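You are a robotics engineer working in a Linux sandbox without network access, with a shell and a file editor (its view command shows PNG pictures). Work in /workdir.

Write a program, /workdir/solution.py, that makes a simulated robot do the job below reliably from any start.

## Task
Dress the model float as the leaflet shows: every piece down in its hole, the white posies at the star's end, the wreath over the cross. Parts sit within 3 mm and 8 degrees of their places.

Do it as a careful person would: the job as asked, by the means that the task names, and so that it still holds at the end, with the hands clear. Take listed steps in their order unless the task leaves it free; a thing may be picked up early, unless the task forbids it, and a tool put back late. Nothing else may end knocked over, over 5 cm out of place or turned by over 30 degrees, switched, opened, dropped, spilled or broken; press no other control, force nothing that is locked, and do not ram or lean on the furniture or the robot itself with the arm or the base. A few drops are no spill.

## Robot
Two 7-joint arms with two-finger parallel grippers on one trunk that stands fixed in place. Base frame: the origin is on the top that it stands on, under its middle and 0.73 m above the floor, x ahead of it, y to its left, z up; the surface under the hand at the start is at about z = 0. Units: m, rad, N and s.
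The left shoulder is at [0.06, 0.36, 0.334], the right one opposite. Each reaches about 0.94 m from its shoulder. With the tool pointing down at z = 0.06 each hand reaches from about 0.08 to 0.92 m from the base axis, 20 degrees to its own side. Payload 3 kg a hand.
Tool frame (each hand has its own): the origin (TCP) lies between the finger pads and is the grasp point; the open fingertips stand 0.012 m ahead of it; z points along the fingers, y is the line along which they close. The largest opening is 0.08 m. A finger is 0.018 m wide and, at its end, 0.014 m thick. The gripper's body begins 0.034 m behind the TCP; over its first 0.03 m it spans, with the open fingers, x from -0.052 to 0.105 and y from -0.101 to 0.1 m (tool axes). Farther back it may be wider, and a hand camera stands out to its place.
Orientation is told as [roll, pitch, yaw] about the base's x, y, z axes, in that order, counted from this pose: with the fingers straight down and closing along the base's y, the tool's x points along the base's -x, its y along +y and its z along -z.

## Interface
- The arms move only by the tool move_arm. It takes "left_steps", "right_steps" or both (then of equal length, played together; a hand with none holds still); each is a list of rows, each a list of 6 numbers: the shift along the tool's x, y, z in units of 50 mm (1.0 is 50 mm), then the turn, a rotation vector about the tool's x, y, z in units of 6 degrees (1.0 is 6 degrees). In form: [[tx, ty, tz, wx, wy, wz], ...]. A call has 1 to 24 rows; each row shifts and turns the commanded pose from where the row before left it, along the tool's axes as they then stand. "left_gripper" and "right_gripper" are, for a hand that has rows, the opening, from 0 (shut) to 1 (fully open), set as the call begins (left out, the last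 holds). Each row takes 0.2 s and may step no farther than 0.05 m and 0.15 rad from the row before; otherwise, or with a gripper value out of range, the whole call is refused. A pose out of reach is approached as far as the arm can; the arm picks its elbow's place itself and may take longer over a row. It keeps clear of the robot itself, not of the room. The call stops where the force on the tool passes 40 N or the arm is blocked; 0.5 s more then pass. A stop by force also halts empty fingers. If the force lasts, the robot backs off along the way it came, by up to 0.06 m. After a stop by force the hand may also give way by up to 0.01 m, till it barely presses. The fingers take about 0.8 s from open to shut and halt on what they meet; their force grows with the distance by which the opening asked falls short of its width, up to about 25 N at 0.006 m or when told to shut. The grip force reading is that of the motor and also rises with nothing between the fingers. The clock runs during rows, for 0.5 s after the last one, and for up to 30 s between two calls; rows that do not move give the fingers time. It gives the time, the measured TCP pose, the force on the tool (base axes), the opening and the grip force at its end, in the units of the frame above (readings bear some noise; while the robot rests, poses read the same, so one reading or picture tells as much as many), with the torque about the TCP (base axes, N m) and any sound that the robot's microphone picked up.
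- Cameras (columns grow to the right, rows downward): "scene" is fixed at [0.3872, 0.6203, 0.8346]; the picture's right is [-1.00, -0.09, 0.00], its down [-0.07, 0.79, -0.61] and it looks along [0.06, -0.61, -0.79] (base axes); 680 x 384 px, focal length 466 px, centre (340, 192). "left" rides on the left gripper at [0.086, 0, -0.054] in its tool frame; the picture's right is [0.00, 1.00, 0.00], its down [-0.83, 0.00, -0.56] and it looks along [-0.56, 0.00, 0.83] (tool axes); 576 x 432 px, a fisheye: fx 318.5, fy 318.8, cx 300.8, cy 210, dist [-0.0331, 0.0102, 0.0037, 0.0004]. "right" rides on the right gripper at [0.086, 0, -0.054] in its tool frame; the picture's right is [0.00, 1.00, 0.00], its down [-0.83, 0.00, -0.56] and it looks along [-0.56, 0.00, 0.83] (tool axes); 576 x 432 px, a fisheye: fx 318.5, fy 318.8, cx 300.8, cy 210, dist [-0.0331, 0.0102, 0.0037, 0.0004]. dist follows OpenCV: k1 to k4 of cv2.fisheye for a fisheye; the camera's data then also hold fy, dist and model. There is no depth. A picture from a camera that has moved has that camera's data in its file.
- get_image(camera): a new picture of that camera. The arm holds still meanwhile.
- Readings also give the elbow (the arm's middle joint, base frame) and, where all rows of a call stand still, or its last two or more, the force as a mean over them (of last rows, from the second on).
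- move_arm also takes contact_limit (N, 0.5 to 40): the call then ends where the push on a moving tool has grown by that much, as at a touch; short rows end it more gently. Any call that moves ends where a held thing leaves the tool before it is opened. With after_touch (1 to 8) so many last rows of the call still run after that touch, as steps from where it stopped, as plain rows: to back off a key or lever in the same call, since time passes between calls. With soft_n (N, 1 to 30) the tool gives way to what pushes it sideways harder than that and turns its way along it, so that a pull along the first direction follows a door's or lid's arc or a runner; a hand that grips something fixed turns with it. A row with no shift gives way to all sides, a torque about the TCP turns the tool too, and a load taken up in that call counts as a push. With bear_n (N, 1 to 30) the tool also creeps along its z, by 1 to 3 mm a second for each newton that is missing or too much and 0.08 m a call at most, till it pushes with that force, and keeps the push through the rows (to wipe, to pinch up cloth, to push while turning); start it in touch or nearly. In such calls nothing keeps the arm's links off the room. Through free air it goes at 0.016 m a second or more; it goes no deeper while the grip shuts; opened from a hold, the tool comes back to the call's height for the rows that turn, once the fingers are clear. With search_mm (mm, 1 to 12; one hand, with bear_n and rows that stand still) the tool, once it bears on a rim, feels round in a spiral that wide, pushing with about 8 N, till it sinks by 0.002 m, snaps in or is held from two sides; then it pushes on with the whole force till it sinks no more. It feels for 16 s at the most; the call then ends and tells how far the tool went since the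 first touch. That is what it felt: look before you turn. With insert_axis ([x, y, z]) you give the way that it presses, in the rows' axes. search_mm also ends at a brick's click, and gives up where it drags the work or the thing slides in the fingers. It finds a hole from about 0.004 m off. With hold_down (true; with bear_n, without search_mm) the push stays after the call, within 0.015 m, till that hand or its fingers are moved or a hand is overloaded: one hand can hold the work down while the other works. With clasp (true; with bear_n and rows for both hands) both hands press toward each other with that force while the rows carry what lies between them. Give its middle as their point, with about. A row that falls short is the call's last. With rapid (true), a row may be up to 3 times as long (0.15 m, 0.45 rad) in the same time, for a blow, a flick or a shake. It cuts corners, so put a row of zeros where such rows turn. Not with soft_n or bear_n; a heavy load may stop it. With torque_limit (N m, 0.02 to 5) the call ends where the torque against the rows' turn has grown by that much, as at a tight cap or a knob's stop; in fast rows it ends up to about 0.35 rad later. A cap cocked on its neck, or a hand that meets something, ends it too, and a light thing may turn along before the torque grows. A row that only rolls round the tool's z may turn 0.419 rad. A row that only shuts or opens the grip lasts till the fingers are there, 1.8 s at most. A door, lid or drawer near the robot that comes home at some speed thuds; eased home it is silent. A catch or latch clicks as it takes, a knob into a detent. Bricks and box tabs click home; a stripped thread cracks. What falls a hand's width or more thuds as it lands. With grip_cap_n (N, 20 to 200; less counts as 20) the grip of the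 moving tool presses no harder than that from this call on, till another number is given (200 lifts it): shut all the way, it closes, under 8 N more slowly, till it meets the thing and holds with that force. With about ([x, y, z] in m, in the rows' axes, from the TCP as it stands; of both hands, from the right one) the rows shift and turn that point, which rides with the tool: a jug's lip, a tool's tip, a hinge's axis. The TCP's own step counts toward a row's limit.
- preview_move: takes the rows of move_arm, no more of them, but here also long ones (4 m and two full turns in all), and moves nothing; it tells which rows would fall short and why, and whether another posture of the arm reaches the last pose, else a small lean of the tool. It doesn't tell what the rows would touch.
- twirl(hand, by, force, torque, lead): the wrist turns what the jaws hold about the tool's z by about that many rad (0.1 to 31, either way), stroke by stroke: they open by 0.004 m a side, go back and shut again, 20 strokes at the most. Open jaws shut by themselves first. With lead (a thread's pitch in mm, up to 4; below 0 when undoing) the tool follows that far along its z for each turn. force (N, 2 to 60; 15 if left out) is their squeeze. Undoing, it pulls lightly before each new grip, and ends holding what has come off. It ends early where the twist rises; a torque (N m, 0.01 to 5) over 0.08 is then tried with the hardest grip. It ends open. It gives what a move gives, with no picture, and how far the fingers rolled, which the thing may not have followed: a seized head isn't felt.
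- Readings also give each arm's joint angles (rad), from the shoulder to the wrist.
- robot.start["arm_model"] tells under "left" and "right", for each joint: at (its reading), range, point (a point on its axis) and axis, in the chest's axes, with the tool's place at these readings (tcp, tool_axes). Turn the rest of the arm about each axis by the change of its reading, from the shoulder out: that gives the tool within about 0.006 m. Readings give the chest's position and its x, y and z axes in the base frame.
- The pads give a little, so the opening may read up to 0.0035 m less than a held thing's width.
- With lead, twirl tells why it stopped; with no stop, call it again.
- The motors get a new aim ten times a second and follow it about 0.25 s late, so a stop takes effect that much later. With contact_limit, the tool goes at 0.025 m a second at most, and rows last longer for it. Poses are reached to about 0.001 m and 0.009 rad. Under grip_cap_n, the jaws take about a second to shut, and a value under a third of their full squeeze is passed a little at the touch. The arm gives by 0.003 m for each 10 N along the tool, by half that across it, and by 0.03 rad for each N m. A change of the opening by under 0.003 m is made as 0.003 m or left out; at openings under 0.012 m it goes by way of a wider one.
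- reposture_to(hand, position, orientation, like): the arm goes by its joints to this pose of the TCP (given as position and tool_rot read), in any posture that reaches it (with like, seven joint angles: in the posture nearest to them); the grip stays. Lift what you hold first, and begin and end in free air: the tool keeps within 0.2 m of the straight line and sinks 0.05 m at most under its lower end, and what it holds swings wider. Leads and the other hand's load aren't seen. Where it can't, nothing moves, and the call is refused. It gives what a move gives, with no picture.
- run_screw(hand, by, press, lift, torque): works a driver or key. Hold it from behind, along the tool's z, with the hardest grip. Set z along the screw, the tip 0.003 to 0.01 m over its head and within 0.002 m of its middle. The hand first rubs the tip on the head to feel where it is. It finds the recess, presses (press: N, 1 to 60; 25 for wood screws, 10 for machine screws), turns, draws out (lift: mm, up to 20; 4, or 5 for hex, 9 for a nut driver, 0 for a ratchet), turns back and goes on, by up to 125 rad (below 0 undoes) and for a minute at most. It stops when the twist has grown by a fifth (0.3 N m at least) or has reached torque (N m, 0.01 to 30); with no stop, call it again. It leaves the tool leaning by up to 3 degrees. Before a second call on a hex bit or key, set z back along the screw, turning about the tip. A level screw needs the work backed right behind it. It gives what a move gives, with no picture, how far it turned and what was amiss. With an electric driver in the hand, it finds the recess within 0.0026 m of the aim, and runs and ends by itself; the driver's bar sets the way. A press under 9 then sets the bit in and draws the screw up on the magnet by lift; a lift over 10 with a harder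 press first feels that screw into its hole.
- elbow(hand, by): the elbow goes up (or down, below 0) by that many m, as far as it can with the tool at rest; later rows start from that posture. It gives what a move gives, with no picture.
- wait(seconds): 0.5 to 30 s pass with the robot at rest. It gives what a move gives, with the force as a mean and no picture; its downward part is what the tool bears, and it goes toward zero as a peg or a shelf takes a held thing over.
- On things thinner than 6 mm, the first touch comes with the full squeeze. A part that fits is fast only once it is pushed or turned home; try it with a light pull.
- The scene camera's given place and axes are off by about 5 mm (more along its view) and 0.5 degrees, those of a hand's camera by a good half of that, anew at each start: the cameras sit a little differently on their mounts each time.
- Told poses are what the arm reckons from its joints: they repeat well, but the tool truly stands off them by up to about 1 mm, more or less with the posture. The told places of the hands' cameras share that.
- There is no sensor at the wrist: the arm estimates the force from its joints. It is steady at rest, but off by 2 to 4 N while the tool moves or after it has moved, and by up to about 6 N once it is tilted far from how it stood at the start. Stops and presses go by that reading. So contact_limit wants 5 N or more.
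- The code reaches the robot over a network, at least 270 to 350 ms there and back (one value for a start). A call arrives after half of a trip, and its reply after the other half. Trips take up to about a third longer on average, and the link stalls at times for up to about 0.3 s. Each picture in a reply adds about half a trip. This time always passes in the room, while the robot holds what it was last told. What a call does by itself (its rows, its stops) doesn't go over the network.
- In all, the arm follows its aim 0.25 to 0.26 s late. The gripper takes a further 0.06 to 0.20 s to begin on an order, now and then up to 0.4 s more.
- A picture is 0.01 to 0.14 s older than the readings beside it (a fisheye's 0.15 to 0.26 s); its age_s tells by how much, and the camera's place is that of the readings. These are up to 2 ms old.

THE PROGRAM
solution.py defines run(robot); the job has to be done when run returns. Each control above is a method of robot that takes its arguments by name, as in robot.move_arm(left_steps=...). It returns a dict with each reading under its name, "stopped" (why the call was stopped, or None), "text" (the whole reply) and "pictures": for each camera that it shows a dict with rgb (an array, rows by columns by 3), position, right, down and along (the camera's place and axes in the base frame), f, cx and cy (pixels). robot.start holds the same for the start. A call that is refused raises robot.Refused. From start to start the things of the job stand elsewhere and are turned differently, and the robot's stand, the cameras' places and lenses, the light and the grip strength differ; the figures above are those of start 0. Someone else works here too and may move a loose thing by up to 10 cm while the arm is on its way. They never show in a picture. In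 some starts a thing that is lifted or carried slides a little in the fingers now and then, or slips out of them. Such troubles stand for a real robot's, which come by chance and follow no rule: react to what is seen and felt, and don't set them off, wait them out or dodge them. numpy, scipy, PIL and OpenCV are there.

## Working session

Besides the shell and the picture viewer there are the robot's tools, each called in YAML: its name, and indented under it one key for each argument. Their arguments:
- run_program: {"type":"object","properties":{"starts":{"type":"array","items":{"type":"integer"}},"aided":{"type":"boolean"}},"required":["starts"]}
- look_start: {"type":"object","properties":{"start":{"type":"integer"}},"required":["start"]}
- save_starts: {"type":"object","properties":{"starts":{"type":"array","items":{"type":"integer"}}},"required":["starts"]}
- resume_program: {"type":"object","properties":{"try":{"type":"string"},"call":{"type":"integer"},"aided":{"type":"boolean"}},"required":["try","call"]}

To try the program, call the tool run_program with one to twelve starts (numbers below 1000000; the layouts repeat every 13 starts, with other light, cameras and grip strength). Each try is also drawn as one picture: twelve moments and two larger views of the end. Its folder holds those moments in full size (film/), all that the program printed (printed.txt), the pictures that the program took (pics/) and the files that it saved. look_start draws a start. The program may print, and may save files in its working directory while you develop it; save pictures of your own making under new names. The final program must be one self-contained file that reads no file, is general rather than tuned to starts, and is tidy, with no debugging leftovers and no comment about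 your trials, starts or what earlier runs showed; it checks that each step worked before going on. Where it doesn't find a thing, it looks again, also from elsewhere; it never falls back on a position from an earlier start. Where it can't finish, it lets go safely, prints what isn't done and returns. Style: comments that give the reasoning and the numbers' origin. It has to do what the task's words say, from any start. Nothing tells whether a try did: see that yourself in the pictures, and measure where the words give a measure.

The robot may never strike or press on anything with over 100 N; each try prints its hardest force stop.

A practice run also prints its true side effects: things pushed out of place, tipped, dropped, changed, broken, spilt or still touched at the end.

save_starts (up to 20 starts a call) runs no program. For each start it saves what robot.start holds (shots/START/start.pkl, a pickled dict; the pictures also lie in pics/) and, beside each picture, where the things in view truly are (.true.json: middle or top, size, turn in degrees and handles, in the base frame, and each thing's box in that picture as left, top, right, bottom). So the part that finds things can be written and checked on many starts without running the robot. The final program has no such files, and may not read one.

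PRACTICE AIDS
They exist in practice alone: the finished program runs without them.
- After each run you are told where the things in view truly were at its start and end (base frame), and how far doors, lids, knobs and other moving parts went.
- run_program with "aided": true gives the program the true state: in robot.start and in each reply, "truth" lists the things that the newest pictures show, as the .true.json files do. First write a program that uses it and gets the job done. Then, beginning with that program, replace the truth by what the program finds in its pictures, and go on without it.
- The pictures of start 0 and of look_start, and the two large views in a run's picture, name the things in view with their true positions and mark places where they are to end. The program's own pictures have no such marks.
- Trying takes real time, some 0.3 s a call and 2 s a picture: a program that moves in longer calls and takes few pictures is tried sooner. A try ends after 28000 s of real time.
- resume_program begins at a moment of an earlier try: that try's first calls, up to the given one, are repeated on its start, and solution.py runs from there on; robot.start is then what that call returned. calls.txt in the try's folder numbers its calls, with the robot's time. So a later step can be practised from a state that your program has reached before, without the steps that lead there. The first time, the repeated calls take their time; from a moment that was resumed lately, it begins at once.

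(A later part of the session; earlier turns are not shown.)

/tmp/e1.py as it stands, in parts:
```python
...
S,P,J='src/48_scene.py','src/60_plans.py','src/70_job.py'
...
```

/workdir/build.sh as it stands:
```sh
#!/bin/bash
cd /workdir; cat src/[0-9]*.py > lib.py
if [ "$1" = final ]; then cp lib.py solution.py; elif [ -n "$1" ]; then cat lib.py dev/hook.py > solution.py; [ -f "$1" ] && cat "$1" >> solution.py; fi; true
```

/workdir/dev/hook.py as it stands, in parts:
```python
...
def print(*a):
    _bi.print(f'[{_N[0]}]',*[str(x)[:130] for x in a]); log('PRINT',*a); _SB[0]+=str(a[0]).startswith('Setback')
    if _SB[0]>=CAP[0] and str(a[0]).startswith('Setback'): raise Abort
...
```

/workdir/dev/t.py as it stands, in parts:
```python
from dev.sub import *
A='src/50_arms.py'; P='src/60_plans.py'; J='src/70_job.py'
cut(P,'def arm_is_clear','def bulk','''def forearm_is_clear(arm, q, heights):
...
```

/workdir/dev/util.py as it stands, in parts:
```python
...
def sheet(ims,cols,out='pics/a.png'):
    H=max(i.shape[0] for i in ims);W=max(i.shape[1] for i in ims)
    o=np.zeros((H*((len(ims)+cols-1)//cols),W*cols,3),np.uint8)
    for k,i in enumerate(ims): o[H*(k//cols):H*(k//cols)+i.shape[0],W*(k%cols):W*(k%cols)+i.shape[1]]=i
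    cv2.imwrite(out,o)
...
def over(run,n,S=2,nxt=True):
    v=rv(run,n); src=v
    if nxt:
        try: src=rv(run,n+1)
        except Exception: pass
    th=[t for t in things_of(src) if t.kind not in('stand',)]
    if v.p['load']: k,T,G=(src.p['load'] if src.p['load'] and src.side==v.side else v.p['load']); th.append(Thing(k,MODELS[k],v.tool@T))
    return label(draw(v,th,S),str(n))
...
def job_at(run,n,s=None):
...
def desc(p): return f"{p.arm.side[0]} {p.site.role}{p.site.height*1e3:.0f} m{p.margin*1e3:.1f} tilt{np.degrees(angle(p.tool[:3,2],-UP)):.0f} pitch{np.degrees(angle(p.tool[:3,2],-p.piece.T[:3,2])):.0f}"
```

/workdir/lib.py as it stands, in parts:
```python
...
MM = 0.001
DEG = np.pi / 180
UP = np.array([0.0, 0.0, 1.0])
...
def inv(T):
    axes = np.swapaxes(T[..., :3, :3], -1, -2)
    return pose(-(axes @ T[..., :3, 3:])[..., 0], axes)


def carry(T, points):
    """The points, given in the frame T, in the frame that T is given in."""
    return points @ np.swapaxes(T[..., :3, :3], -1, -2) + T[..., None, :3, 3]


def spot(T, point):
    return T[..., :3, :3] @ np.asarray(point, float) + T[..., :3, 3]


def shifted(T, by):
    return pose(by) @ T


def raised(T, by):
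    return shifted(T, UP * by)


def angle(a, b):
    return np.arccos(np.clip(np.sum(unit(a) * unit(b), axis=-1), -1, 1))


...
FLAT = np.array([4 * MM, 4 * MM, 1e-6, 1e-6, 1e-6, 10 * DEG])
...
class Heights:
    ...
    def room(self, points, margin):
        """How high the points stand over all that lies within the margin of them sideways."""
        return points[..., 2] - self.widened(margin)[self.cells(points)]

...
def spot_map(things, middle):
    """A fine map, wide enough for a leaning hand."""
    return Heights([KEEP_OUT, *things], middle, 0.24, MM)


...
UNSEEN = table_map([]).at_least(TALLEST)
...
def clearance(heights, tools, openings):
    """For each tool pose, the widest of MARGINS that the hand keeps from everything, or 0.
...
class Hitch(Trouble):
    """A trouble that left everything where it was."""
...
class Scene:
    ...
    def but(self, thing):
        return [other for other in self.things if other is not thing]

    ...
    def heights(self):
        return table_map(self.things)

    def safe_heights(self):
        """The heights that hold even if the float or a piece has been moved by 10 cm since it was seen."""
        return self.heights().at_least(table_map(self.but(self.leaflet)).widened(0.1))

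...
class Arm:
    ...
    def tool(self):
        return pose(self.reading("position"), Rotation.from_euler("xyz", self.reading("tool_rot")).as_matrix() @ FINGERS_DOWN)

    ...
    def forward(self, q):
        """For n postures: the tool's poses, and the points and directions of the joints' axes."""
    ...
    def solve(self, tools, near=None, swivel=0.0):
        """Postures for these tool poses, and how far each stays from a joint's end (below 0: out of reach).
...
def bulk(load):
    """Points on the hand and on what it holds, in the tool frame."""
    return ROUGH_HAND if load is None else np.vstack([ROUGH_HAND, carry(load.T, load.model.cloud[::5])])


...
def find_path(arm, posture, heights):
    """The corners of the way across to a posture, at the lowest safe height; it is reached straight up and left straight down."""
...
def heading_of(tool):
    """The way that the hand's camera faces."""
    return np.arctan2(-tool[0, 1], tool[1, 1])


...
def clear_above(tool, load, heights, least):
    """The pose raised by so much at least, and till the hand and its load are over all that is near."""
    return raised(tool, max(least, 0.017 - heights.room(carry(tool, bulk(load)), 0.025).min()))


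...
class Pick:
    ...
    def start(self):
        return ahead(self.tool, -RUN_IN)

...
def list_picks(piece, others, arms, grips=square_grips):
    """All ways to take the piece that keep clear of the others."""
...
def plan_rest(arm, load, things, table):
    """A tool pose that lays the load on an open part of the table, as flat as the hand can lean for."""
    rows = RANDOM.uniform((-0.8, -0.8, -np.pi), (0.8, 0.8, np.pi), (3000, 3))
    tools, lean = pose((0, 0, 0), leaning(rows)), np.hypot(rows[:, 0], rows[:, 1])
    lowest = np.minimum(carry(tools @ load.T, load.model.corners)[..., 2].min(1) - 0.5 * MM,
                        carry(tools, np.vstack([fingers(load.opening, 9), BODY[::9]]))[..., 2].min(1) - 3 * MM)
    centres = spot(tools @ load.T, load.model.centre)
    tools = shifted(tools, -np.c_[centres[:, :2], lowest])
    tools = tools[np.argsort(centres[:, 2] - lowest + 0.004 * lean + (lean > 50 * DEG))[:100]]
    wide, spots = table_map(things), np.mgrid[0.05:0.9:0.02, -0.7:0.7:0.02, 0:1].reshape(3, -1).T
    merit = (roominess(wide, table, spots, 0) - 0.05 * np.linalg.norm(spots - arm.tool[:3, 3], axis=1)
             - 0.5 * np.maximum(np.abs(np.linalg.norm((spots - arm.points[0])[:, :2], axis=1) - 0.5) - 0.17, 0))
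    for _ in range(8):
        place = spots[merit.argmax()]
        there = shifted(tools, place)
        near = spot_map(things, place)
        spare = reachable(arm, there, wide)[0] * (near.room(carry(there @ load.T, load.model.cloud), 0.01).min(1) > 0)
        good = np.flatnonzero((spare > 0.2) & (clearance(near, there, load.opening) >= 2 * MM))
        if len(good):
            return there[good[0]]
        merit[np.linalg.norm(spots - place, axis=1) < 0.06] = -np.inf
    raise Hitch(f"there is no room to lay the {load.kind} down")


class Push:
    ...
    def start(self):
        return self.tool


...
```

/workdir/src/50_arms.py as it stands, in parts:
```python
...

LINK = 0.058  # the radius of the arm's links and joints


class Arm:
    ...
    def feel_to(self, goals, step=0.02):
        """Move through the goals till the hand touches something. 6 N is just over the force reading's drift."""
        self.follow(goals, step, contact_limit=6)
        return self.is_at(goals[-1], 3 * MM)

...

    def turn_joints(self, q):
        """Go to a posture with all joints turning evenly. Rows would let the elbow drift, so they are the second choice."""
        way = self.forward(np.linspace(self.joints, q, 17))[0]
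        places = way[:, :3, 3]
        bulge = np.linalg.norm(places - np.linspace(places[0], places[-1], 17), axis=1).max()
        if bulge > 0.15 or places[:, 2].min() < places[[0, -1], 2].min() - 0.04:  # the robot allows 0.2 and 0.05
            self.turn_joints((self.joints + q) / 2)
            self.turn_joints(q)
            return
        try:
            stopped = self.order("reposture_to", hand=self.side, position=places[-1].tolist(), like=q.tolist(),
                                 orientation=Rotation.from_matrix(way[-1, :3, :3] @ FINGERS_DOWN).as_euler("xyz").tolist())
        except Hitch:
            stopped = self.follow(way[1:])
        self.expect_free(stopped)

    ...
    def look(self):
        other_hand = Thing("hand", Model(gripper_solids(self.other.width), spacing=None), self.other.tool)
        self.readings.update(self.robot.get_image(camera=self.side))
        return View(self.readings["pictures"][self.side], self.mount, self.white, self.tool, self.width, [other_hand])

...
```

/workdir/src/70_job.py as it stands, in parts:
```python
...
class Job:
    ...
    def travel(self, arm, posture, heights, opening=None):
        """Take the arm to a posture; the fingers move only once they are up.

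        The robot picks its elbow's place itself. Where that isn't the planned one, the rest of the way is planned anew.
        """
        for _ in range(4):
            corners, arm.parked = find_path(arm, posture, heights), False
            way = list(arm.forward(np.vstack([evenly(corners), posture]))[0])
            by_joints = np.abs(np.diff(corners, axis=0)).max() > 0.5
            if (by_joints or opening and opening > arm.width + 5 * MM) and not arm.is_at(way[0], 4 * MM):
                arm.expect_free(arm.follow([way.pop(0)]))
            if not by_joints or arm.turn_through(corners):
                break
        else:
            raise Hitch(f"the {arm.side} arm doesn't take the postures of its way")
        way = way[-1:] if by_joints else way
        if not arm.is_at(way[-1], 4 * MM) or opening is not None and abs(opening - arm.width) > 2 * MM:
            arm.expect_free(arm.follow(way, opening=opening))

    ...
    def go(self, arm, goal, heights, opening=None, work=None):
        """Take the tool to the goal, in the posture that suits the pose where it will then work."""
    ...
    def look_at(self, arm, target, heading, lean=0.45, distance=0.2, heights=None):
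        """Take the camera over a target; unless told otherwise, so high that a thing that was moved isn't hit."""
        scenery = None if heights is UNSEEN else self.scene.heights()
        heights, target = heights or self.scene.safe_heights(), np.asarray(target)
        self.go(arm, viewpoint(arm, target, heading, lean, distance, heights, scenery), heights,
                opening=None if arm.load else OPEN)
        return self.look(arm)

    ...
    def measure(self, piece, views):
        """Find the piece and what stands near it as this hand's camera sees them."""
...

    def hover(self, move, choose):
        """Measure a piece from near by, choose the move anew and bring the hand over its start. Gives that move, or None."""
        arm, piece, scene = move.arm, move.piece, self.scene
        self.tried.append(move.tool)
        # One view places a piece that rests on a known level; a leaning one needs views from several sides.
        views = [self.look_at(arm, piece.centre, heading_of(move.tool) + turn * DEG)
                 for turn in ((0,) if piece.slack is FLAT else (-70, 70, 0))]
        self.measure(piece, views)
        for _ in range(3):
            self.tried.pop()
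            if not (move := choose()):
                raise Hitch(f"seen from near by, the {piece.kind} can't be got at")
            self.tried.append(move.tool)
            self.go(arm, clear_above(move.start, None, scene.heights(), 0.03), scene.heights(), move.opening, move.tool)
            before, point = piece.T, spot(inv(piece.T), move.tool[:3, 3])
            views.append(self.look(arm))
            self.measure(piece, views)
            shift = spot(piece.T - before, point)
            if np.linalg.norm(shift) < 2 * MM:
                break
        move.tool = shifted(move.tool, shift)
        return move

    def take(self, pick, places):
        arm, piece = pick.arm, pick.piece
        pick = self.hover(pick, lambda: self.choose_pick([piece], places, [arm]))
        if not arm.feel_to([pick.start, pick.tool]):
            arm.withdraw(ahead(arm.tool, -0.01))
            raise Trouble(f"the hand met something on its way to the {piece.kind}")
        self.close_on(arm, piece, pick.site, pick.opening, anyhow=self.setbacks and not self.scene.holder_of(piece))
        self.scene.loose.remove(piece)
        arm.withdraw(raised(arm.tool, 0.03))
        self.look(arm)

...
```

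```bash
cd /workdir; export OMP_NUM_THREADS=1 OPENBLAS_NUM_THREADS=1; cat > dev/z1.py <<'EOF'
from dev.util import *
J,v=job_at('025_start97',138); a=J.arms[0]; print(a.joints,a.range.T)
H=J.scene.safe_heights()
levels=a.tool[2,3]+np.array([0,.03,.06,.1,.14,.18,.23,.28,.34,.42])
T=shifted(a.tool,np.outer(levels-a.tool[2,3],UP))
q,sp=a.solve(T,a.joints); print(np.c_[q,sp]); print(np.linalg.norm(a.forward(q)[0][:,:3,3]-T[:,:3,3],axis=1)*1e3)
# stepwise
qq=a.joints
for z in np.arange(0,.4,.02):
    qq,s=a.solve(raised(a.tool,z)[None],qq); qq=qq[0]; print(round(z,2),qq,s)
print(angle(a.tool[:3,2],-UP)/DEG)
for T,q in zip(T,q): print(H.room(carry(T,bulk(a.load)),.025).min(), UNSEEN.room(carry(T,bulk(a.load)),.025).min())
EOF
python -m dev.z1
```

```text
[0.85 0.16 0.08 2.68 1.86 0.28 1.51] [[-2.86 -1.73 -2.86  0.1  -2.86 -0.58 -3.65]
 [ 2.86  1.73  2.86  3.04  2.86  3.12  2.08]]
[[ 0.85  0.16  0.08  2.68  1.87  0.28  1.51  0.35]
 [ 0.85  0.04  0.09  2.74  1.68  0.27  1.71  0.29]
 [ 0.84 -0.08  0.1   2.8   1.47  0.28  1.94  0.14]
 [ 0.81 -0.24  0.11  2.87  1.18  0.33  2.23 -0.16]
 [ 0.76 -0.39  0.12  2.89  0.94  0.43  2.46 -0.38]
 [ 0.71 -0.52  0.13  2.88  0.78  0.55  2.61 -0.53]
 [ 0.64 -0.64  0.15  2.83  0.67  0.71  2.72 -0.64]
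 [ 0.59 -0.72  0.15  2.75  0.6   0.86  2.79 -0.71]
 [ 0.56 -0.76  0.15  2.63  0.55  1.02  2.86 -0.78]
 [ 0.52 -0.77  0.13  2.44  0.5   1.22  2.92 -0.85]]
[0.   0.   0.   0.   0.   0.   0.   0.   0.   0.02]
0.0 [0.85 0.16 0.08 2.68 1.87 0.28 1.51] [0.35]
0.02 [0.85 0.08 0.09 2.72 1.75 0.27 1.64] [0.31]
0.04 [0.85 0.   0.09 2.76 1.62 0.27 1.79] [0.27]
0.06 [ 0.85 -0.08  0.09  2.8   1.47  0.28  1.94] [0.14]
0.08 [ 0.84 -0.16  0.1   2.84  1.32  0.3   2.09] [-0.01]
0.1 [ 0.82 -0.24  0.1   2.87  1.18  0.33  2.23] [-0.16]
0.12 [ 0.78 -0.32  0.12  2.88  1.05  0.37  2.35] [-0.28]
0.14 [ 0.74 -0.39  0.14  2.89  0.95  0.43  2.45] [-0.38]
0.16 [ 0.71 -0.46  0.15  2.89  0.86  0.49  2.53] [-0.46]
0.18 [ 0.67 -0.52  0.16  2.88  0.8   0.56  2.59] [-0.52]
0.2 [ 0.65 -0.57  0.17  2.86  0.75  0.62  2.64] [-0.57]
0.22 [ 0.63 -0.62  0.17  2.84  0.71  0.69  2.69] [-0.61]
0.24 [ 0.61 -0.66  0.17  2.82  0.67  0.75  2.72] [-0.65]
0.26 [ 0.59 -0.69  0.17  2.79  0.64  0.81  2.75] [-0.68]
0.28 [ 0.58 -0.72  0.17  2.75  0.61  0.87  2.78] [-0.71]
0.3 [ 0.57 -0.74  0.16  2.72  0.59  0.92  2.81] [-0.73]
0.32 [ 0.56 -0.75  0.16  2.68  0.57  0.98  2.83] [-0.75]
0.34 [ 0.55 -0.76  0.15  2.63  0.55  1.03  2.85] [-0.78]
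0.36 [ 0.55 -0.77  0.15  2.59  0.53  1.08  2.87] [-0.8]
0.38 [ 0.54 -0.77  0.14  2.54  0.52  1.12  2.89] [-0.82]
26.79230527860099
-0.11447586870613369 -0.23645586526813778
-0.08447586870613369 -0.20645586526813778
-0.05447586870613366 -0.17645586526813775
-0.014475868706133682 -0.13645586526813777
0.025524131293866353 -0.09645586526813774
0.06552413129386633 -0.056455865268137756
0.1155241312938663 -0.006455865268137795
0.16552413129386634 0.04354413473186225
0.22552413129386634 0.10354413473186225
0.3055241312938663 0.1835441347318622
```

```bash
cd /workdir; export OMP_NUM_THREADS=1 OPENBLAS_NUM_THREADS=1; grep -n "def raised" -A3 src/10_geometry.py; grep -n "def safe_heights" -A10 src/48_scene.py; awk '/\[7[0-9]\]/{f=1} f' runs/025_start96/log.txt | grep -v "OTHER POST" | grep -v "^    \[" | cut -c1-200 | head -60
```

```text
72:def raised(T, by):
73-    return shifted(T, UP * by)
74-
75-
92:    def safe_heights(self):
93-        """The heights that hold even if the float or a piece has been moved by 10 cm since it was seen."""
94-        return self.heights().at_least(table_map(self.but(self.leaflet)).widened(0.1))
95-
96-    def missing(self, kind):
97-        known = self.things + [arm.load for arm in self.arms if arm.load]
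98-        return sum(place.kind == kind for place in PLACES) - sum(thing.kind == kind for thing in known)
99-
100-    def lacks(self):
101-        return any(self.missing(kind) > 0 for kind in MODELS)
102-
      fit confirm float n905 s0.79 w0.72 d[-0.4  0.7  0. ] r[-0.   0.  -0.5] 
      fit confirm board n280 s0.80 w0.80 d[-0.1 -0.4 -0. ] r[0. 0. 0.] 
  searched: missing {} ['taper[ 581. -116.   36.] 0.78', 'knocker[548. -65.   9.] 0.68']
> search [ 578. -379.   26.] 
      fit confirm float n52 s0.94 w0.94 d[-2.   1.2  0. ] r[-0.  -0.   0.1] 
      fit confirm board n200 s0.75 w0.76 d[0.2 0.  0. ] r[ 0. -0.  0.] 
  searched: missing {} ['candlestick[ 579. -379.   26.] 0.81']
  scene float [384. -36.] 130.2 boards 2 seated 0 missing {} odd ['lantern[107. 230.  13.]', 'white posy[ 657. -312.   12.]', 'pink posy[ 788. -203.   12.]', 'knocker[548. -65.   9.]'] cpu 30
  chose <knocker [548. -65.   9.] right foot-2 m2.0 tilt22 op50 sk2 ptilt97> 1.9s
  RESCUE <knocker [548. -65.   9.] right foot-2 m2.0 tilt22 op50 sk2 ptilt97>
> take <knocker [548. -65.   9.] right foot-2 m2.0 tilt22 op50 sk2 ptilt97> 
      fit confirm float n262 s0.63 w0.56 d[0.  0.6 0. ] r[-0.   0.  -0.2] 
      fit confirm board n95 s0.79 w0.77 d[-0.1 -0.   0. ] r[-0.   0.  -0.1] 
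      fit measure lantern n92 s0.81 w0.81 d[ 0.1 -0.5 -0. ] r[-0.  -0.  -1.3] 
      fit measure taper n40 s0.89 w0.88 d[ 0.1 -0.4 -0. ] r[-0.   0.   1.3] 
      fit measure taper n33 s0.93 w0.94 d[-0.3  0.2  0. ] r[-0.  0.  1.] 
      fit measure knocker n115 s0.65 w0.59 d[ 0.1 -0.  -0. ] r[ 0.   0.  -0.4] 
  chose  1.5s
PRINT Setback: seen from near by, the knocker can't be got at.
  chose <knocker [548. -65.   9.] right foot-2 m2.0 tilt22 op50 sk4 ptilt97> 1.9s
  RESCUE <knocker [548. -65.   9.] right foot-2 m2.0 tilt22 op50 sk4 ptilt97>
  chose <PUSH knocker [548. -65.   9.] left by [61. 66.  0.] z30 op26 merit1.6> 2.2s
> push <PUSH knocker [548. -65.   9.] left by [61. 66.  0.] z30 op26 merit1.6>
      fit confirm float n284 s0.63 w0.55 d[-0.1 -1.4 -0. ] r[0.  0.  0.1] 
      fit confirm board n97 s0.73 w0.74 d[-0.3 -1.  -0. ] r[ 0. -0. -0.] 
      fit measure lantern n105 s0.76 w0.78 d[-0.1  0.3 -0. ] r[-0.  -0.  -0.3] 
      fit measure taper n44 s0.84 w0.83 d[ 0.1  0.2 -0. ] r[-0.  -0.   1.5] 
      fit measure taper n34 s0.92 w0.92 d[-0.2 -0.   0. ] r[-0. -0.  1.] 
      fit measure knocker n116 s0.61 w0.56 d[-0.2 -0.8 -0. ] r[0.  0.  0.3] 
  chose  0.9s
PRINT Setback: seen from near by, the knocker can't be got at.
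  chose <knocker [548. -66.   9.] right foot-2 m2.0 tilt20 op50 sk6 ptilt97> 2.0s
  RESCUE <knocker [548. -66.   9.] right foot-2 m2.0 tilt20 op50 sk6 ptilt97>
> take <knocker [548. -66.   9.] right foot-2 m2.0 tilt20 op50 sk6 ptilt97> 
      fit confirm float n268 s0.65 w0.58 d[0.2 1.1 0. ] r[-0.  0. -0.] 
      fit confirm board n95 s0.76 w0.77 d[0.7 1.1 0. ] r[-0.   0.   0.1] 
      fit measure lantern n112 s0.78 w0.78 d[-0.1 -0.5 -0. ] r[-0.  -0.   0.1] 
      fit measure taper n41 s0.89 w0.89 d[-0.3 -0.3 -0. ] r[0.  0.  1.1] 
      fit measure taper n33 s0.94 w0.94 d[ 0.1 -0.   0. ] r[-0.   0.  -1.1] 
      fit measure knocker n113 s0.60 w0.54 d[ 0.4  0.8 -0. ] r[0.  0.  0.3] 
  chose  1.4s
PRINT Setback: seen from near by, the knocker can't be got at.
  chose  1.4s
  chose <PUSH knocker [548. -65.   9.] left by [61. 66.  0.] z28 op53 merit1.7> 1.0s
  RESCUE <PUSH knocker [548. -65.   9.] left by [61. 66.  0.] z28 op53 merit1.7>
> push <PUSH knocker [548. -65.   9.] left by [61. 66.  0.] z28 op53 merit1.7>
      fit confirm float n277 s0.65 w0.57 d[-0.1 -1.1 -0. ] r[0.  0.  0.2] 
      fit confirm board n94 s0.72 w0.72 d[ 0.3 -0.6  0. ] r[-0.   0.   0.1] 
      fit measure lantern n163 s0.60 w0.60 d[-0.5 -0.3  0. ] r[-0.  -0.  -1.3] 
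      fit measure taper n40 s0.84 w0.84 d[-0.2 -0.1  0. ] r[-0.   0.   0.8] 
      fit measure taper n35 s0.86 w0.85 d[-0.3 -0.2  0. ] r[-0.   0.  -0.2] 
      fit measure knocker n117 s0.61 w0.54 d[ 0.1 -0.6 -0. ] r[ 0.   0.  -0.7] 
  chose  0.8s
PRINT Setback: seen from near by, the knocker can't be got at.
> survey
      fit survey float n2948 s0.81 w0.79 d[ 0.3 -0.7 -0. ] r[ 0.  0. -0.] 
      fit take_stock board n767 s0.77 w0.75 d[ 0.5 -1.6 -0. ] r[ 0.  -0.  -0.4] 
      fit take_stock board n721 s0.72 w0.68 d[0.3 0.  0. ] r[0.  0.  0.3] 
> search [107. 230.  13.] 
      fit confirm float n29 s0.86 w0.89 d[ 0.4 -3.2  0. ] r[ 0. -0. -2.] 
```

```bash
cd /workdir; export OMP_NUM_THREADS=1 OPENBLAS_NUM_THREADS=1; grep -v "OTHER POST" runs/025_start96/log.txt | grep -v "fit " | awk '/\[26[0-9]\]/{f=1} f' | cut -c1-170 | head -48; grep -n "look" runs/025_start96/log.txt | sed -n '32,45p' | tr '\n' ' '
```

```text
    [260] t559 r repo n0 [ 580.9 -398.2  196.5] q [-0.   0.1  0.   2.3 -0.4  0.7 -1.5] F [-0. -0.  0.] w80.0   
    [261] look right v095
  searched: missing {} ['candlestick[ 579. -379.   26.] 0.76']
  scene float [384. -36.] 130.2 boards 2 seated 0 missing {} odd ['lantern[107. 230.  13.]', 'white posy[ 657. -312.   12.]', 'pink posy[ 788. -203.   12.]', 'knocker[548
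  chose <knocker [548. -65.   9.] right foot-2 m2.0 tilt20 op51 sk9 ptilt97> 1.9s
  RESCUE <knocker [548. -65.   9.] right foot-2 m2.0 tilt20 op51 sk9 ptilt97>
> take <knocker [548. -65.   9.] right foot-2 m2.0 tilt20 op51 sk9 ptilt97> 
    [262] t570 r repo n0 [561.3 -81.9 174.6] q [ 0.5  0.3  0.   2.1 -0.2  0.7 -1.6] F [ 1.  1. -2.] w80.0   
    [264] t572 r move n1 grip=1.0 [561.4 -78.6 143.7] q [ 0.5  0.3  0.   2.1 -0.3  0.6 -1.5] F [ 0.  0. -1.] w80.0   
    [265] look right v096
  chose  1.4s
PRINT Setback: seen from near by, the knocker can't be got at.
  chose <knocker [548. -65.   9.] right foot-2 m2.0 tilt20 op51 sk9 ptilt97> 2.0s
  RESCUE <knocker [548. -65.   9.] right foot-2 m2.0 tilt20 op51 sk9 ptilt97>
  chose <PUSH knocker [548. -65.   9.] left by [-61. -66.   0.] z24 op22 merit1.8> 2.4s
> push <PUSH knocker [548. -65.   9.] left by [-61. -66.   0.] z24 op22 merit1.8>
    [266] t581 r repo n0 [ 391.1 -515.4  388.2] q [-0.4 -0.6 -0.   2.5 -0.   1.2 -0.8] F [-0.  1. -1.] w80.0   
    [267] t586 l repo n0 [564.  -81.8 149.7] q [ 0.6  0.5  0.1  1.9 -0.1  0.6 -3.2] F [0. 0. 2.] w80.0   
    [268] look left v097
  chose  0.9s
PRINT Setback: seen from near by, the knocker can't be got at.
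  chose <mound [169.  96.  29.] right head14 m9.0 tilt0 op61 sk0 ptilt0> 1.9s
> take <mound [169.  96.  29.] right head14 m9.0 tilt0 op61 sk0 ptilt0> 
    [269] t592 l repo n0 [684.1 268.2 391.4] q [ 0.8  0.1 -0.7  1.9 -0.1  0.9 -2. ] F [2. 0. 2.] w80.0   
    [270] t595 l repo n0 [559.4 613.6 392.7] q [ 1.1 -0.3 -1.6  1.9 -0.   1.3 -0.8] F [-0.  1.  2.] w80.0   
    [271] t597 r repo n0 [ 474.2 -203.   266.1] q [ 0.1 -0.2  0.4  2.5 -0.2  0.9 -1.2] F [ 1.  1. -0.] w80.0   
    [272] t599 r repo n0 [178.   97.9 142.6] q [ 0.6  0.1  0.7  2.5 -0.5  0.5 -1.6] F [ 0.  1. -1.] w80.0   
    [273] look right v098
  chose <mound [168.  96.  29.] right head14 m9.0 tilt0 op61 sk0 ptilt0> 1.5s
    [274] t603 r repo n0 [167.9  95.8  88.9] q [ 1.1  0.3  0.2  2.5 -0.1  0.4 -1.9] F [-1.  1.  1.] w80.0   
    [276] t605 r move n1 grip=0.76 [167.9  95.8  89.1] q [ 1.1  0.3  0.2  2.5 -0.1  0.4 -1.9] F [0. 1. 1.] w61.0   
    [277] look right v099
    [279] t609 r move n4 cont=6 [167.2  96.1  34.1] q [ 1.2  0.4  0.1  2.5 -0.2  0.3 -1.9] F [-1.  2. -1.] w61.0   
    [280] t611 r move n1 grip=0.0 [167.2  96.1  34.1] q [ 1.2  0.4  0.1  2.5 -0.2  0.3 -1.9] F [-1.  2. -1.] w52.4   
    [281] t613 r move n6 [167.5  96.   64.3] q [ 1.1  0.3  0.2  2.5 -0.2  0.3 -1.9] F [-1.  0. -2.] w52.4   
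    [282] look right v100
      load mound [ 0.2 -0.2 14. ] [-0.01  0.01 -1.  ] doubts 0
> seat right mound@[0. 0.] 
    [284] t618 r move n12 [393.  -35.9 221. ] q [ 0.8 -0.1  0.   2.6 -0.2  0.6 -2.4] F [-1.  2. -1.] w52.4   
    [285] t622 l repo n0 [391.4 515.1 387.8] q [-0.4 -0.6 -0.   2.5 -0.   1.2 -0.8] F [1. 1. 2.] w80.0   
    [286] look right v101
      load mound [ 0.2 -0.2 14. ] [-0.01  0.   -1.  ] doubts 0
    [288] t625 r move n4 [383.3 -36.5 153.2] q [ 0.8  0.1  0.   2.5  0.   0.6 -2.5] F [-1. -1. -2.] w52.4   
    [289] look right v102
      load mound [ 0.2 -0.2 14. ] [-0.01  0.   -1.  ] doubts 0
    [291] t628 r move n2 cont=6 [383.3 -36.6 138.7] q [ 0.8  0.1  0.   2.5  0.   0.5 -2.5] F [ 0.  2. -1.] w52.4   
    [292] look right v103
      load mound [ 0.2 -0.2 14.1] [-0.01  0.   -1.  ] doubts 0
118:    [78] look right v032 120:    [80] look right v033 130:    [84] look right v034 145:    [87] look left v035 159:    [90] look right v036 174:    [93] look left v037 187:    [99] look left v038 189:    [101] look left v039 193:    [107] look left v040 195:    [109] look left v041 197:    [111] look left v042 199:    [114] look left v043 202:    [117] look right v044 206:    [123] look right v045 
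```

```bash
cd /workdir; export OMP_NUM_THREADS=1 OPENBLAS_NUM_THREADS=1; grep -v "OTHER POST" runs/025_start96/log.txt | grep -v "fit " | awk '/\[29[5-9]\]/{f=1} f' | grep -v "^    \[" | cut -c1-170 | head -24; python - <<'EOF'
from dev.util import *
sheet([over('025_start96',34,1),over('025_start96',35,1)],2)
EOF
```

```text
      load mound [-0.  -0.2 14. ] [-0.01  0.   -1.  ] doubts 0
> let_go right  
  chose <knocker [548. -66.   9.] right foot-2 m2.0 tilt22 op50 sk3 ptilt97> 1.9s
> take <knocker [548. -66.   9.] right foot-2 m2.0 tilt22 op50 sk3 ptilt97> 
  chose <knocker [548. -65.   9.] right foot-2 m2.0 tilt22 op50 sk3 ptilt97> 2.0s
      load knocker [ 2.2  0.  10.6] [-0.87  0.    0.49] doubts 1
> hand_over right  
      load knocker [ 1.7 -0.1 10.6] [-0.87  0.02  0.49] doubts 0
      load knocker [-0.7  0.5 23.8] [-0. -0. -1.] doubts 0
> seat left knocker@[   0. -127.] 
      load knocker [-0.7  0.4 23.8] [-0.   -0.01 -1.  ] doubts 0
      load knocker [-0.8  0.3 23.8] [-0.   -0.01 -1.  ] doubts 0
      load knocker [-0.8  0.1 23.8] [-0. -0. -1.] doubts 0
      load knocker [-0.7  0.1 23.8] [-0.  0. -1.] doubts 0
> let_go left  
  chose <candlestick [ 579. -379.   26.] right head31 m9.0 tilt0 op25 sk0 ptilt0> 3.1s
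> take <candlestick [ 579. -379.   26.] right head31 m9.0 tilt0 op25 sk0 ptilt0> 
  chose <candlestick [ 579. -379.   26.] right head31 m9.0 tilt0 op25 sk0 ptilt0> 0.9s
      load candlestick [ 0.9 -0.3 30.2] [-0.01  0.   -1.  ] doubts 0
> seat right candlestick@[-34. -72.] 
      load candlestick [ 1.  -0.4 30.2] [-0.01  0.   -1.  ] doubts 0
      load candlestick [ 0.9 -0.3 30.2] [-0.01 -0.   -1.  ] doubts 0
      load candlestick [ 0.9 -0.3 30.2] [-0.01  0.   -1.  ] doubts 0
      load candlestick [ 0.6 -0.5 30.2] [-0.    0.01 -1.  ] doubts 0
```

View /workdir/pics/a.png

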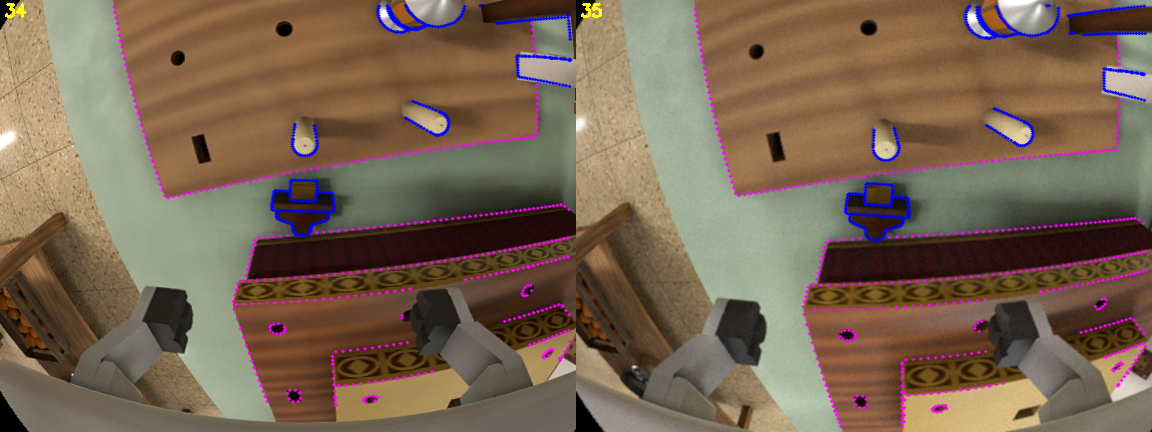

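```bash
cd /workdir; export OMP_NUM_THREADS=1 OPENBLAS_NUM_THREADS=1; python - <<'EOF'
from dev.sub import *
cut('src/70_job.py','''    def hover(self, move, choose):''','''    def take(self, pick, places):''','''    def aim(self, move, views):
        """Measure the move's piece, and shift the move along with it. Gives by how much."""
        piece = move.piece
        before, point = piece.T, spot(inv(piece.T), move.tool[:3, 3])
        self.measure(piece, views)
        shift = spot(piece.T - before, point)
        move.tool = shifted(move.tool, shift)
        return np.linalg.norm(shift)

    def hover(self, move, choose):
        """Measure a piece from near by, choose the move anew and bring the hand over its start. Gives that move."""
        arm, piece, scene = move.arm, move.piece, self.scene
        self.tried.append(move.tool)
        # One view places a piece that rests on a known level; a leaning one needs views from several sides.
        views = [self.look_at(arm, piece.centre, heading_of(move.tool) + turn * DEG)
                 for turn in ((0,) if piece.slack is FLAT else (-70, 70, 0))]
        shift = self.aim(move, views)
        for _ in range(3):
            self.tried.pop()
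            # A way into a tight corner is found by chance, so the old one is kept if it is still free and no other turns up.
            free = clearance(spot_map(scene.but(piece), piece.centre), np.array([move.start, move.tool]), move.opening).all()
            if not (move := choose() or free and shift < 3 * MM and move):
                raise Hitch(f"seen from near by, the {piece.kind} can't be got at")
            self.tried.append(move.tool)
            self.go(arm, clear_above(move.start, None, scene.heights(), 0.03), scene.heights(), move.opening, move.tool)
            views.append(self.look(arm))
            if (shift := self.aim(move, views)) < 2 * MM:
                break
        return move

''')
sub('src/70_job.py','''        for _ in range(4):
            corners, arm.parked = find_path(arm, posture, heights), False
            way =''','''        for _ in range(8):
            try:
                corners, arm.parked = find_path(arm, posture, heights), False
            except Hitch:
                if arm.worm_up():
                    continue
                raise
            way =''')
sub('src/50_arms.py','''    def turn_joints(self, q):''','''    def worm_up(self):
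        """If a joint's end keeps the hand from going straight up, lift it by 6 cm and let it turn as it must. Gives whether it did."""
        tool, q = self.tool, self.joints
        lifts = np.array([0.02, 0.04, 0.06, CEILING - tool[2, 3]])
        postures, spare = self.solve(shifted(tool, np.outer(lifts, UP)), q)
        if spare[-1] > 0 or lifts[-1] < 0:
            return False
        low, high = np.minimum(self.range[:, 0] + 0.15, q), np.maximum(self.range[:, 1] - 0.15, q)
        return self.feel_to(self.forward(np.clip(postures[:-1], low, high))[0])

    def turn_joints(self, q):''')
sub('src/50_arms.py','''LINK = 0.058  # the radius of the arm's links and joints
''','''LINK = 0.058    # the radius of the arm's links and joints
CEILING = 0.45  # from here, even the 0.15 m long cross hangs clear of all on the table
''')
EOF
./build.sh; grep -v "OTHER POST" runs/025_start103/log.txt | grep -v "fit " | awk '/\[68[0-9]\]/{f=1} f' | cut -c1-420 | head -34
```

```text
    [680] t1178 r repo n0 [109.8 135.1 171.4] q [ 0.2  0.4  1.3  2.4 -0.5  0.7 -1. ] F [ 1. -1. -0.] w80.0   
    [681] look right v183
    [683] t1181 r move n5 grip=1.0 [112.  155.  171.4] q [ 0.2  0.5  1.2  2.3 -0.6  0.8 -1.3] F [ 3. -2.  1.] w80.0   
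    [684] look right v184
  searched: missing {} ['lantern[ 40. 185.  13.] 0.60']
  chose <lantern [ 40. 185.  13.] right foot2 m9.0 tilt33 op30 sk0 ptilt88> 1.2s
> take <lantern [ 40. 185.  13.] right foot2 m9.0 tilt33 op30 sk0 ptilt88> 
    [686] t1186 r move n6 grip=1.0 [ 81.1 174.3 119.4] q [ 0.5  0.6  1.   2.3 -0.6  0.6 -1. ] F [ 2. -3.  1.] w80.0   
    [687] look right v185
  chose <lantern [ 40. 185.  13.] right foot2 m9.0 tilt33 op30 sk0 ptilt88> 1.2s
    [689] t1190 r move n2 [ 81.5 174.  179.4] q [ 0.3  0.5  1.2  2.3 -0.5  0.7 -1.1] F [ 0. -2.  1.] w80.0   
    [690] t1192 r repo n0 [ 467.  -159.4  229.8] q [-0.1 -0.1  0.6  2.4 -0.2  1.  -0.9] F [ 1. -2.  1.] w80.0   
    [691] t1195 r repo n0 [ 392.1 -513.7  387.4] q [-0.4 -0.6 -0.   2.5 -0.   1.3 -0.8] F [ 0. -2.  0.] w80.0   
    [692] t1197 l repo n0 [609.7 641.6 371.6] q [ 1.7 -0.3 -2.2  1.7 -0.1  1.3 -0.8] F [-2. -1.  2.] w79.6   
    [693] t1202 r repo n0 [ 420.6 -107.3  363.3] q [ 1.1 -0.4 -0.4  2.3 -0.4  1.2 -1.1] F [ 0. -1.  1.] w80.0   
    [694] REFUSED right reposture_to [ 1.1 -0.4 -0.4  2.3 -0.4  1.2 -1.1] [ 2.8 -0.1 -0.9  2.2 -0.8  1.2 -1.5] the right arm's order was refused: it found no way there; nothing moved
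    [695] PREVIEW right hand would fall short: row 13, 14, 15, 16 (row 13: the arm would meet the robot's body; short by 0.012 m and 0.035 rad; no clear posture reaches the last pose from here; it does with the tool turned by [-0.035, -0.244, -0.07] rad about the base axes)
PRINT Setback: the right hand can't get there from its posture.
  chose <lantern [ 40. 185.  13.] right foot2 m9.0 tilt33 op30 sk0 ptilt88> 1.2s
> take <lantern [ 40. 185.  13.] right foot2 m9.0 tilt33 op30 sk0 ptilt88> 
    [696] t1206 r repo n0 [308.3  54.3 224. ] q [ 0.8  0.   0.3  2.3 -0.4  1.  -1.1] F [ 0. -2.  1.] w80.0   
    [697] t1208 r repo n0 [198.9 113.5 167.4] q [ 0.5  0.3  0.8  2.3 -0.4  0.9 -1.1] F [ 2. -1.  2.] w80.0   
    [698] t1210 r repo n0 [ 81.2 173.6 219.4] q [ 0.2  0.5  1.4  2.3 -0.4  0.8 -1.1] F [ 0. -1. -2.] w80.0   
    [700] t1212 r move n3 grip=1.0 [ 81.8 174.2 119.2] q [ 0.4  0.6  1.   2.3 -0.6  0.6 -1. ] F [ 2. -3.  2.] w80.0   
    [701] look right v186
  chose <lantern [ 40. 185.  13.] right foot2 m9.0 tilt33 op30 sk0 ptilt88> 1.2s
    [702] REFUSED right reposture_to [ 0.4  0.6  1.   2.3 -0.6  0.6 -1. ] [ 1.5  0.3  0.2  2.4 -0.4  0.7 -1.3] the right arm's order was refused: it found no way there; nothing moved
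    [703] PREVIEW right hand would fall short: row 1, 2, 3, 4, 5, 6, 7, 8, 9 (row 1: the arm would meet the robot's body; short by 0.009 m and 0.035 rad; no clear posture reaches the last pose from here; it does with the tool turned by [0.244, 0.052, 0.052] rad about the base axes)
PRINT Setback: the right hand can't get there from its posture.
  chose <lantern [ 40. 185.  13.] right foot2 m9.0 tilt33 op30 sk0 ptilt88> 1.4s
> take <lantern [ 40. 185.  13.] right foot2 m9.0 tilt33 op30 sk0 ptilt88> 
    [704] look right v187
  chose <lantern [ 40. 185.  13.] right foot2 m9.0 tilt33 op30 sk0 ptilt88> 1.2s
    [705] REFUSED right reposture_to [ 0.4  0.6  1.   2.3 -0.6  0.6 -1. ] [ 1.5  0.3  0.2  2.4 -0.4  0.7 -1.3] the right arm's order was refused: it found no way there; nothing moved
```

```bash
cd /workdir; grep -v "OTHER POST" runs/025_start99/log.txt | grep -v "fit " | awk '/\[89[0-9]\]/{f=1} f' | grep -v "^    \[" | cut -c1-260 | head -42; grep -n "look" runs/025_start99/log.txt | awk -F'[][]' '$2>895 && $2<925' | tr '\n' ' '
```

```text
      load taper [ 6.7  0.1 33. ] [-0.21  0.   -0.98] doubts 0
> let_go left  
  chose  1.1s
  chose  0.1s
> choose_clearing taper[ 447. -443.    6.]
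> search [ 447. -443.    6.]
  searched: missing {} ['taper[ 448. -442.    6.] 0.68']
PRINT Setback: the taper can't be got at.
  chose  1.2s
  chose  0.1s
> choose_clearing taper[ 448. -442.    6.]
> search [ 448. -442.    6.]
  searched: missing {} ['taper[ 448. -442.    6.] 0.65']
PRINT Setback: the taper can't be got at.
  chose  1.1s
  chose  0.1s
> choose_clearing taper[ 448. -442.    6.]
> search [ 448. -442.    6.]
  searched: missing {} ['taper[ 448. -442.    6.] 0.65']
PRINT Setback: the taper can't be got at.
  chose  1.1s
  chose  0.1s
> choose_clearing taper[ 448. -442.    6.]
> search [ 448. -442.    6.]
  searched: missing {} ['taper[ 448. -442.    6.] 0.66']
PRINT Setback: the taper can't be got at.
> survey
> search [ 447. -442.    6.] 
  searched: missing {'lantern': 1} ['taper[ 448. -442.    6.] 0.67']
> search [132.  18.   6.]
  searched: missing {'lantern': 1} []
> search [ 408. -288.    6.]
  searched: missing {} []
  scene float [421.  -3.] -50.3 boards 2 seated 17 missing {} odd ['taper[ 448. -442.    6.]'] cpu 29
  chose <taper [ 448. -442.    6.] right foot0 m9.0 tilt0 op19 sk0 ptilt90> 0.6s
> take <taper [ 448. -442.    6.] right foot0 m9.0 tilt0 op19 sk0 ptilt90> 
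  chose <taper [ 448. -442.    6.] right foot0 m9.0 tilt0 op19 sk0 ptilt90> 0.6s
      load taper [ 0.4 -0.2  8.3] [ 1. -0. -0.] doubts 0
> hand_over right  
      load taper [0.9 0.  8.3] [ 1.   -0.01 -0.  ] doubts 0
      load taper [ 7.1  0.1 33.4] [-0.21  0.   -0.98] doubts 0
> seat left taper@[34. 72.] 
1571:    [899] look right v244 1573:    [901] look right v245 1575:    [903] look right v246 1585:    [905] look right v247 1587:    [907] look right v248 1589:    [909] look right v249 1598:    [911] look right v250 1600:    [913] look right v251 1602:    [915] look right v252 1612:    [917] look right v253 1614:    [919] look right v254 1616:    [921] look right v255 
```

```bash
cd /workdir; export OMP_NUM_THREADS=1 OPENBLAS_NUM_THREADS=1; cat > dev/z2.py <<'EOF'
from dev.util import *
for n in (246,275):
    J,v=job_at('025_start99',n); S=J.scene
    print(n,[(t.kind,(t.centre*1e3).round(),round(yaw(t.T))) for t in S.fixtures+S.loose])
    p=[p for p in S.loose if p.kind=='taper']
    if p: print([desc(k) for k in list_picks(p[0],S.but(p[0]),J.arms)][:5])
sheet([over('025_start99',n,1) for n in (245,246)],2)
EOF
python -m dev.z2; grep -n "leaflet" runs/025_start99/log.txt | cut -c1-150 | tail -12; grep -v "OTHER POST" runs/025_start103/log.txt | grep -v "fit " | awk '/\[83[5-9]\]/{f=1} f' | cut -c1-220 | head -36
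```

```text
246 [('stand', array([ 22.,   0., 450.]), 0), ('float', array([422.,  -4.,  54.]), -50), ('leaflet', array([ 209., -185.,  130.]), 135), ('board', array([ 602., -184.,   10.]), -45), ('board', array([241., 176.,  10.]), -45), ('cross', array([ 529., -257.,   76.]), -45), ('wreath', array([357., 205.,  27.]), -40), ('taper', array([ 447., -443.,    6.]), 153)]
[]
275 [('stand', array([ 22.,   0., 450.]), 0), ('float', array([422.,  -3.,  54.]), -50), ('leaflet', array([ 198., -112.,  130.]), 167), ('board', array([240., 177.,  10.]), -45), ('board', array([ 600., -183.,   10.]), -45), ('cross', array([ 529., -255.,   76.]), -45), ('wreath', array([356., 206.,  27.]), -42), ('taper', array([ 448., -442.,    6.]), -28)]
['r foot0 m9.0 tilt0 pitch90', 'r foot0 m9.0 tilt0 pitch90']
    [835] t1444 r repo n0 [ 41.7 176.3 127. ] q [ 0.6  0.7  1.1  2.1 -0.8  1.   0.3] F [-1. -3.  2.] w80.0   
    [836] look right v224
    [837] t1448 r repo n0 [ 31.2 179.9 126.6] q [ 0.6  0.7  1.   2.2 -0.6  0.8  1.4] F [ 2. -1.  0.] w80.0   
    [838] look right v225
  chose <lantern [ 39. 185.  12.] right foot2 m9.0 tilt29 op30 sk0 ptilt94> 1.1s
    [839] REFUSED right reposture_to [ 0.6  0.7  1.   2.2 -0.6  0.8  1.4] [ 1.5  0.3  0.3  2.3 -0.4  0.9  1.3] the right arm's order was refused: it found no way there; nothing moved
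    [840] PREVIEW right hand would fall short: row 16 (row 16: the arm would meet the robot's body; short by 0.006 m and 0.017 rad; another posture of the arm reaches the last pose)
PRINT Setback: the right hand can't get there from its posture.
  chose <lantern [ 39. 185.  12.] right foot2 m2.0 tilt24 op30 sk0 ptilt94> 1.5s
  chose  0.5s
> take <lantern [ 39. 185.  12.] right foot2 m2.0 tilt24 op30 sk0 ptilt94> 
    [841] t1456 r repo n0 [ 73.7 160.  118.7] q [ 0.4  0.5  1.   2.3 -0.7  0.5 -0.5] F [ 1. -2.  1.] w80.0   
    [842] look right v226
    [843] t1461 r repo n0 [ 60.6 173.5 124.2] q [0.6 0.4 0.9 2.4 0.3 0.3 1.7] F [ 2. -2.  1.] w80.0   
    [844] look right v227
    [845] t1467 r repo n0 [ 81.1 175.  118.5] q [ 0.4  0.6  1.   2.3 -0.7  0.6 -1. ] F [-0. -2.  1.] w80.0   
    [846] look right v228
  chose <lantern [ 39. 185.  13.] right foot2 m4.5 tilt23 op30 sk0 ptilt93> 1.4s
    [847] t1472 r repo n0 [ 26.1 166.   75.9] q [1.  0.5 0.5 2.3 0.4 0.5 0.5] F [ 2. -2.  1.] w80.0   
    [849] t1474 r move n1 grip=0.38 [ 26.2 165.9  75.8] q [1.  0.5 0.5 2.3 0.4 0.5 0.5] F [ 1. -2.  1.] w30.8   
    [850] look right v229
  chose <lantern [ 38. 185.  13.] right foot23 m4.5 tilt2 op38 sk15 ptilt90> 3.6s
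    [851] t1481 r repo n0 [ 30.4 178.9  69.6] q [ 0.6  0.7  0.9  2.2 -1.   0.7  1.5] F [ 0. -2.  0.] w30.8   
    [853] t1483 r move n1 grip=0.47 [ 31.2 178.9  69.6] q [ 0.6  0.7  0.9  2.2 -1.   0.7  1.5] F [ 0. -2. -0.] w37.8   
    [854] look right v230
    [856] t1487 r move n4 cont=6 [ 30.7 180.5  13.6] q [ 0.7  0.8  0.8  2.1 -1.1  0.6  1.5] F [ 0. -1.  0.] w37.8   
    [857] t1488 r move n1 grip=0.0 [ 30.3 180.7  14.1] q [ 0.7  0.8  0.8  2.1 -1.1  0.6  1.5] F [ 0. -1.  2.] w25.0   
    [858] t1490 r move n6 [ 30.5 180.2  44.3] q [ 0.7  0.8  0.9  2.2 -1.1  0.7  1.5] F [ 3. -3.  1.] w25.0   
    [859] look right v231
      load lantern [24.   4.2  0.5] [-0.99 -0.13  0.03] doubts 0
> hand_over right  
    [861] t1494 r move n5 [ 31.3 180.6 224.1] q [ 0.3  0.5  1.4  2.2 -0.7  0.9  1.2] F [ 1. -1.  0.] w25.0   
    [862] t1497 r repo n0 [ 451.6 -140.4  236.4] q [-0.1 -0.1  0.7  2.4 -0.3  1.1  0.2] F [-1. -4.  2.] w25.0   
    [863] t1500 r repo n0 [ 390.9 -515.   387.4] q [-0.4 -0.6 -0.   2.5 -0.   1.3 -0.8] F [ 0. -2.  0.] w25.0   
    [864] t1503 r repo n0 [369.8 -78.8 293. ] q [ 0.2 -0.1  0.   2.5  1.1  1.6 -2.8] F [ 2.  0. -0.] w25.0   
    [865] t1508 l repo n0 [391.2 514.8 387.6] q [-0.4 -0.6 -0.   2.5 -0.   1.2 -0.8] F [-0.  1.  2.] w79.6   
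```

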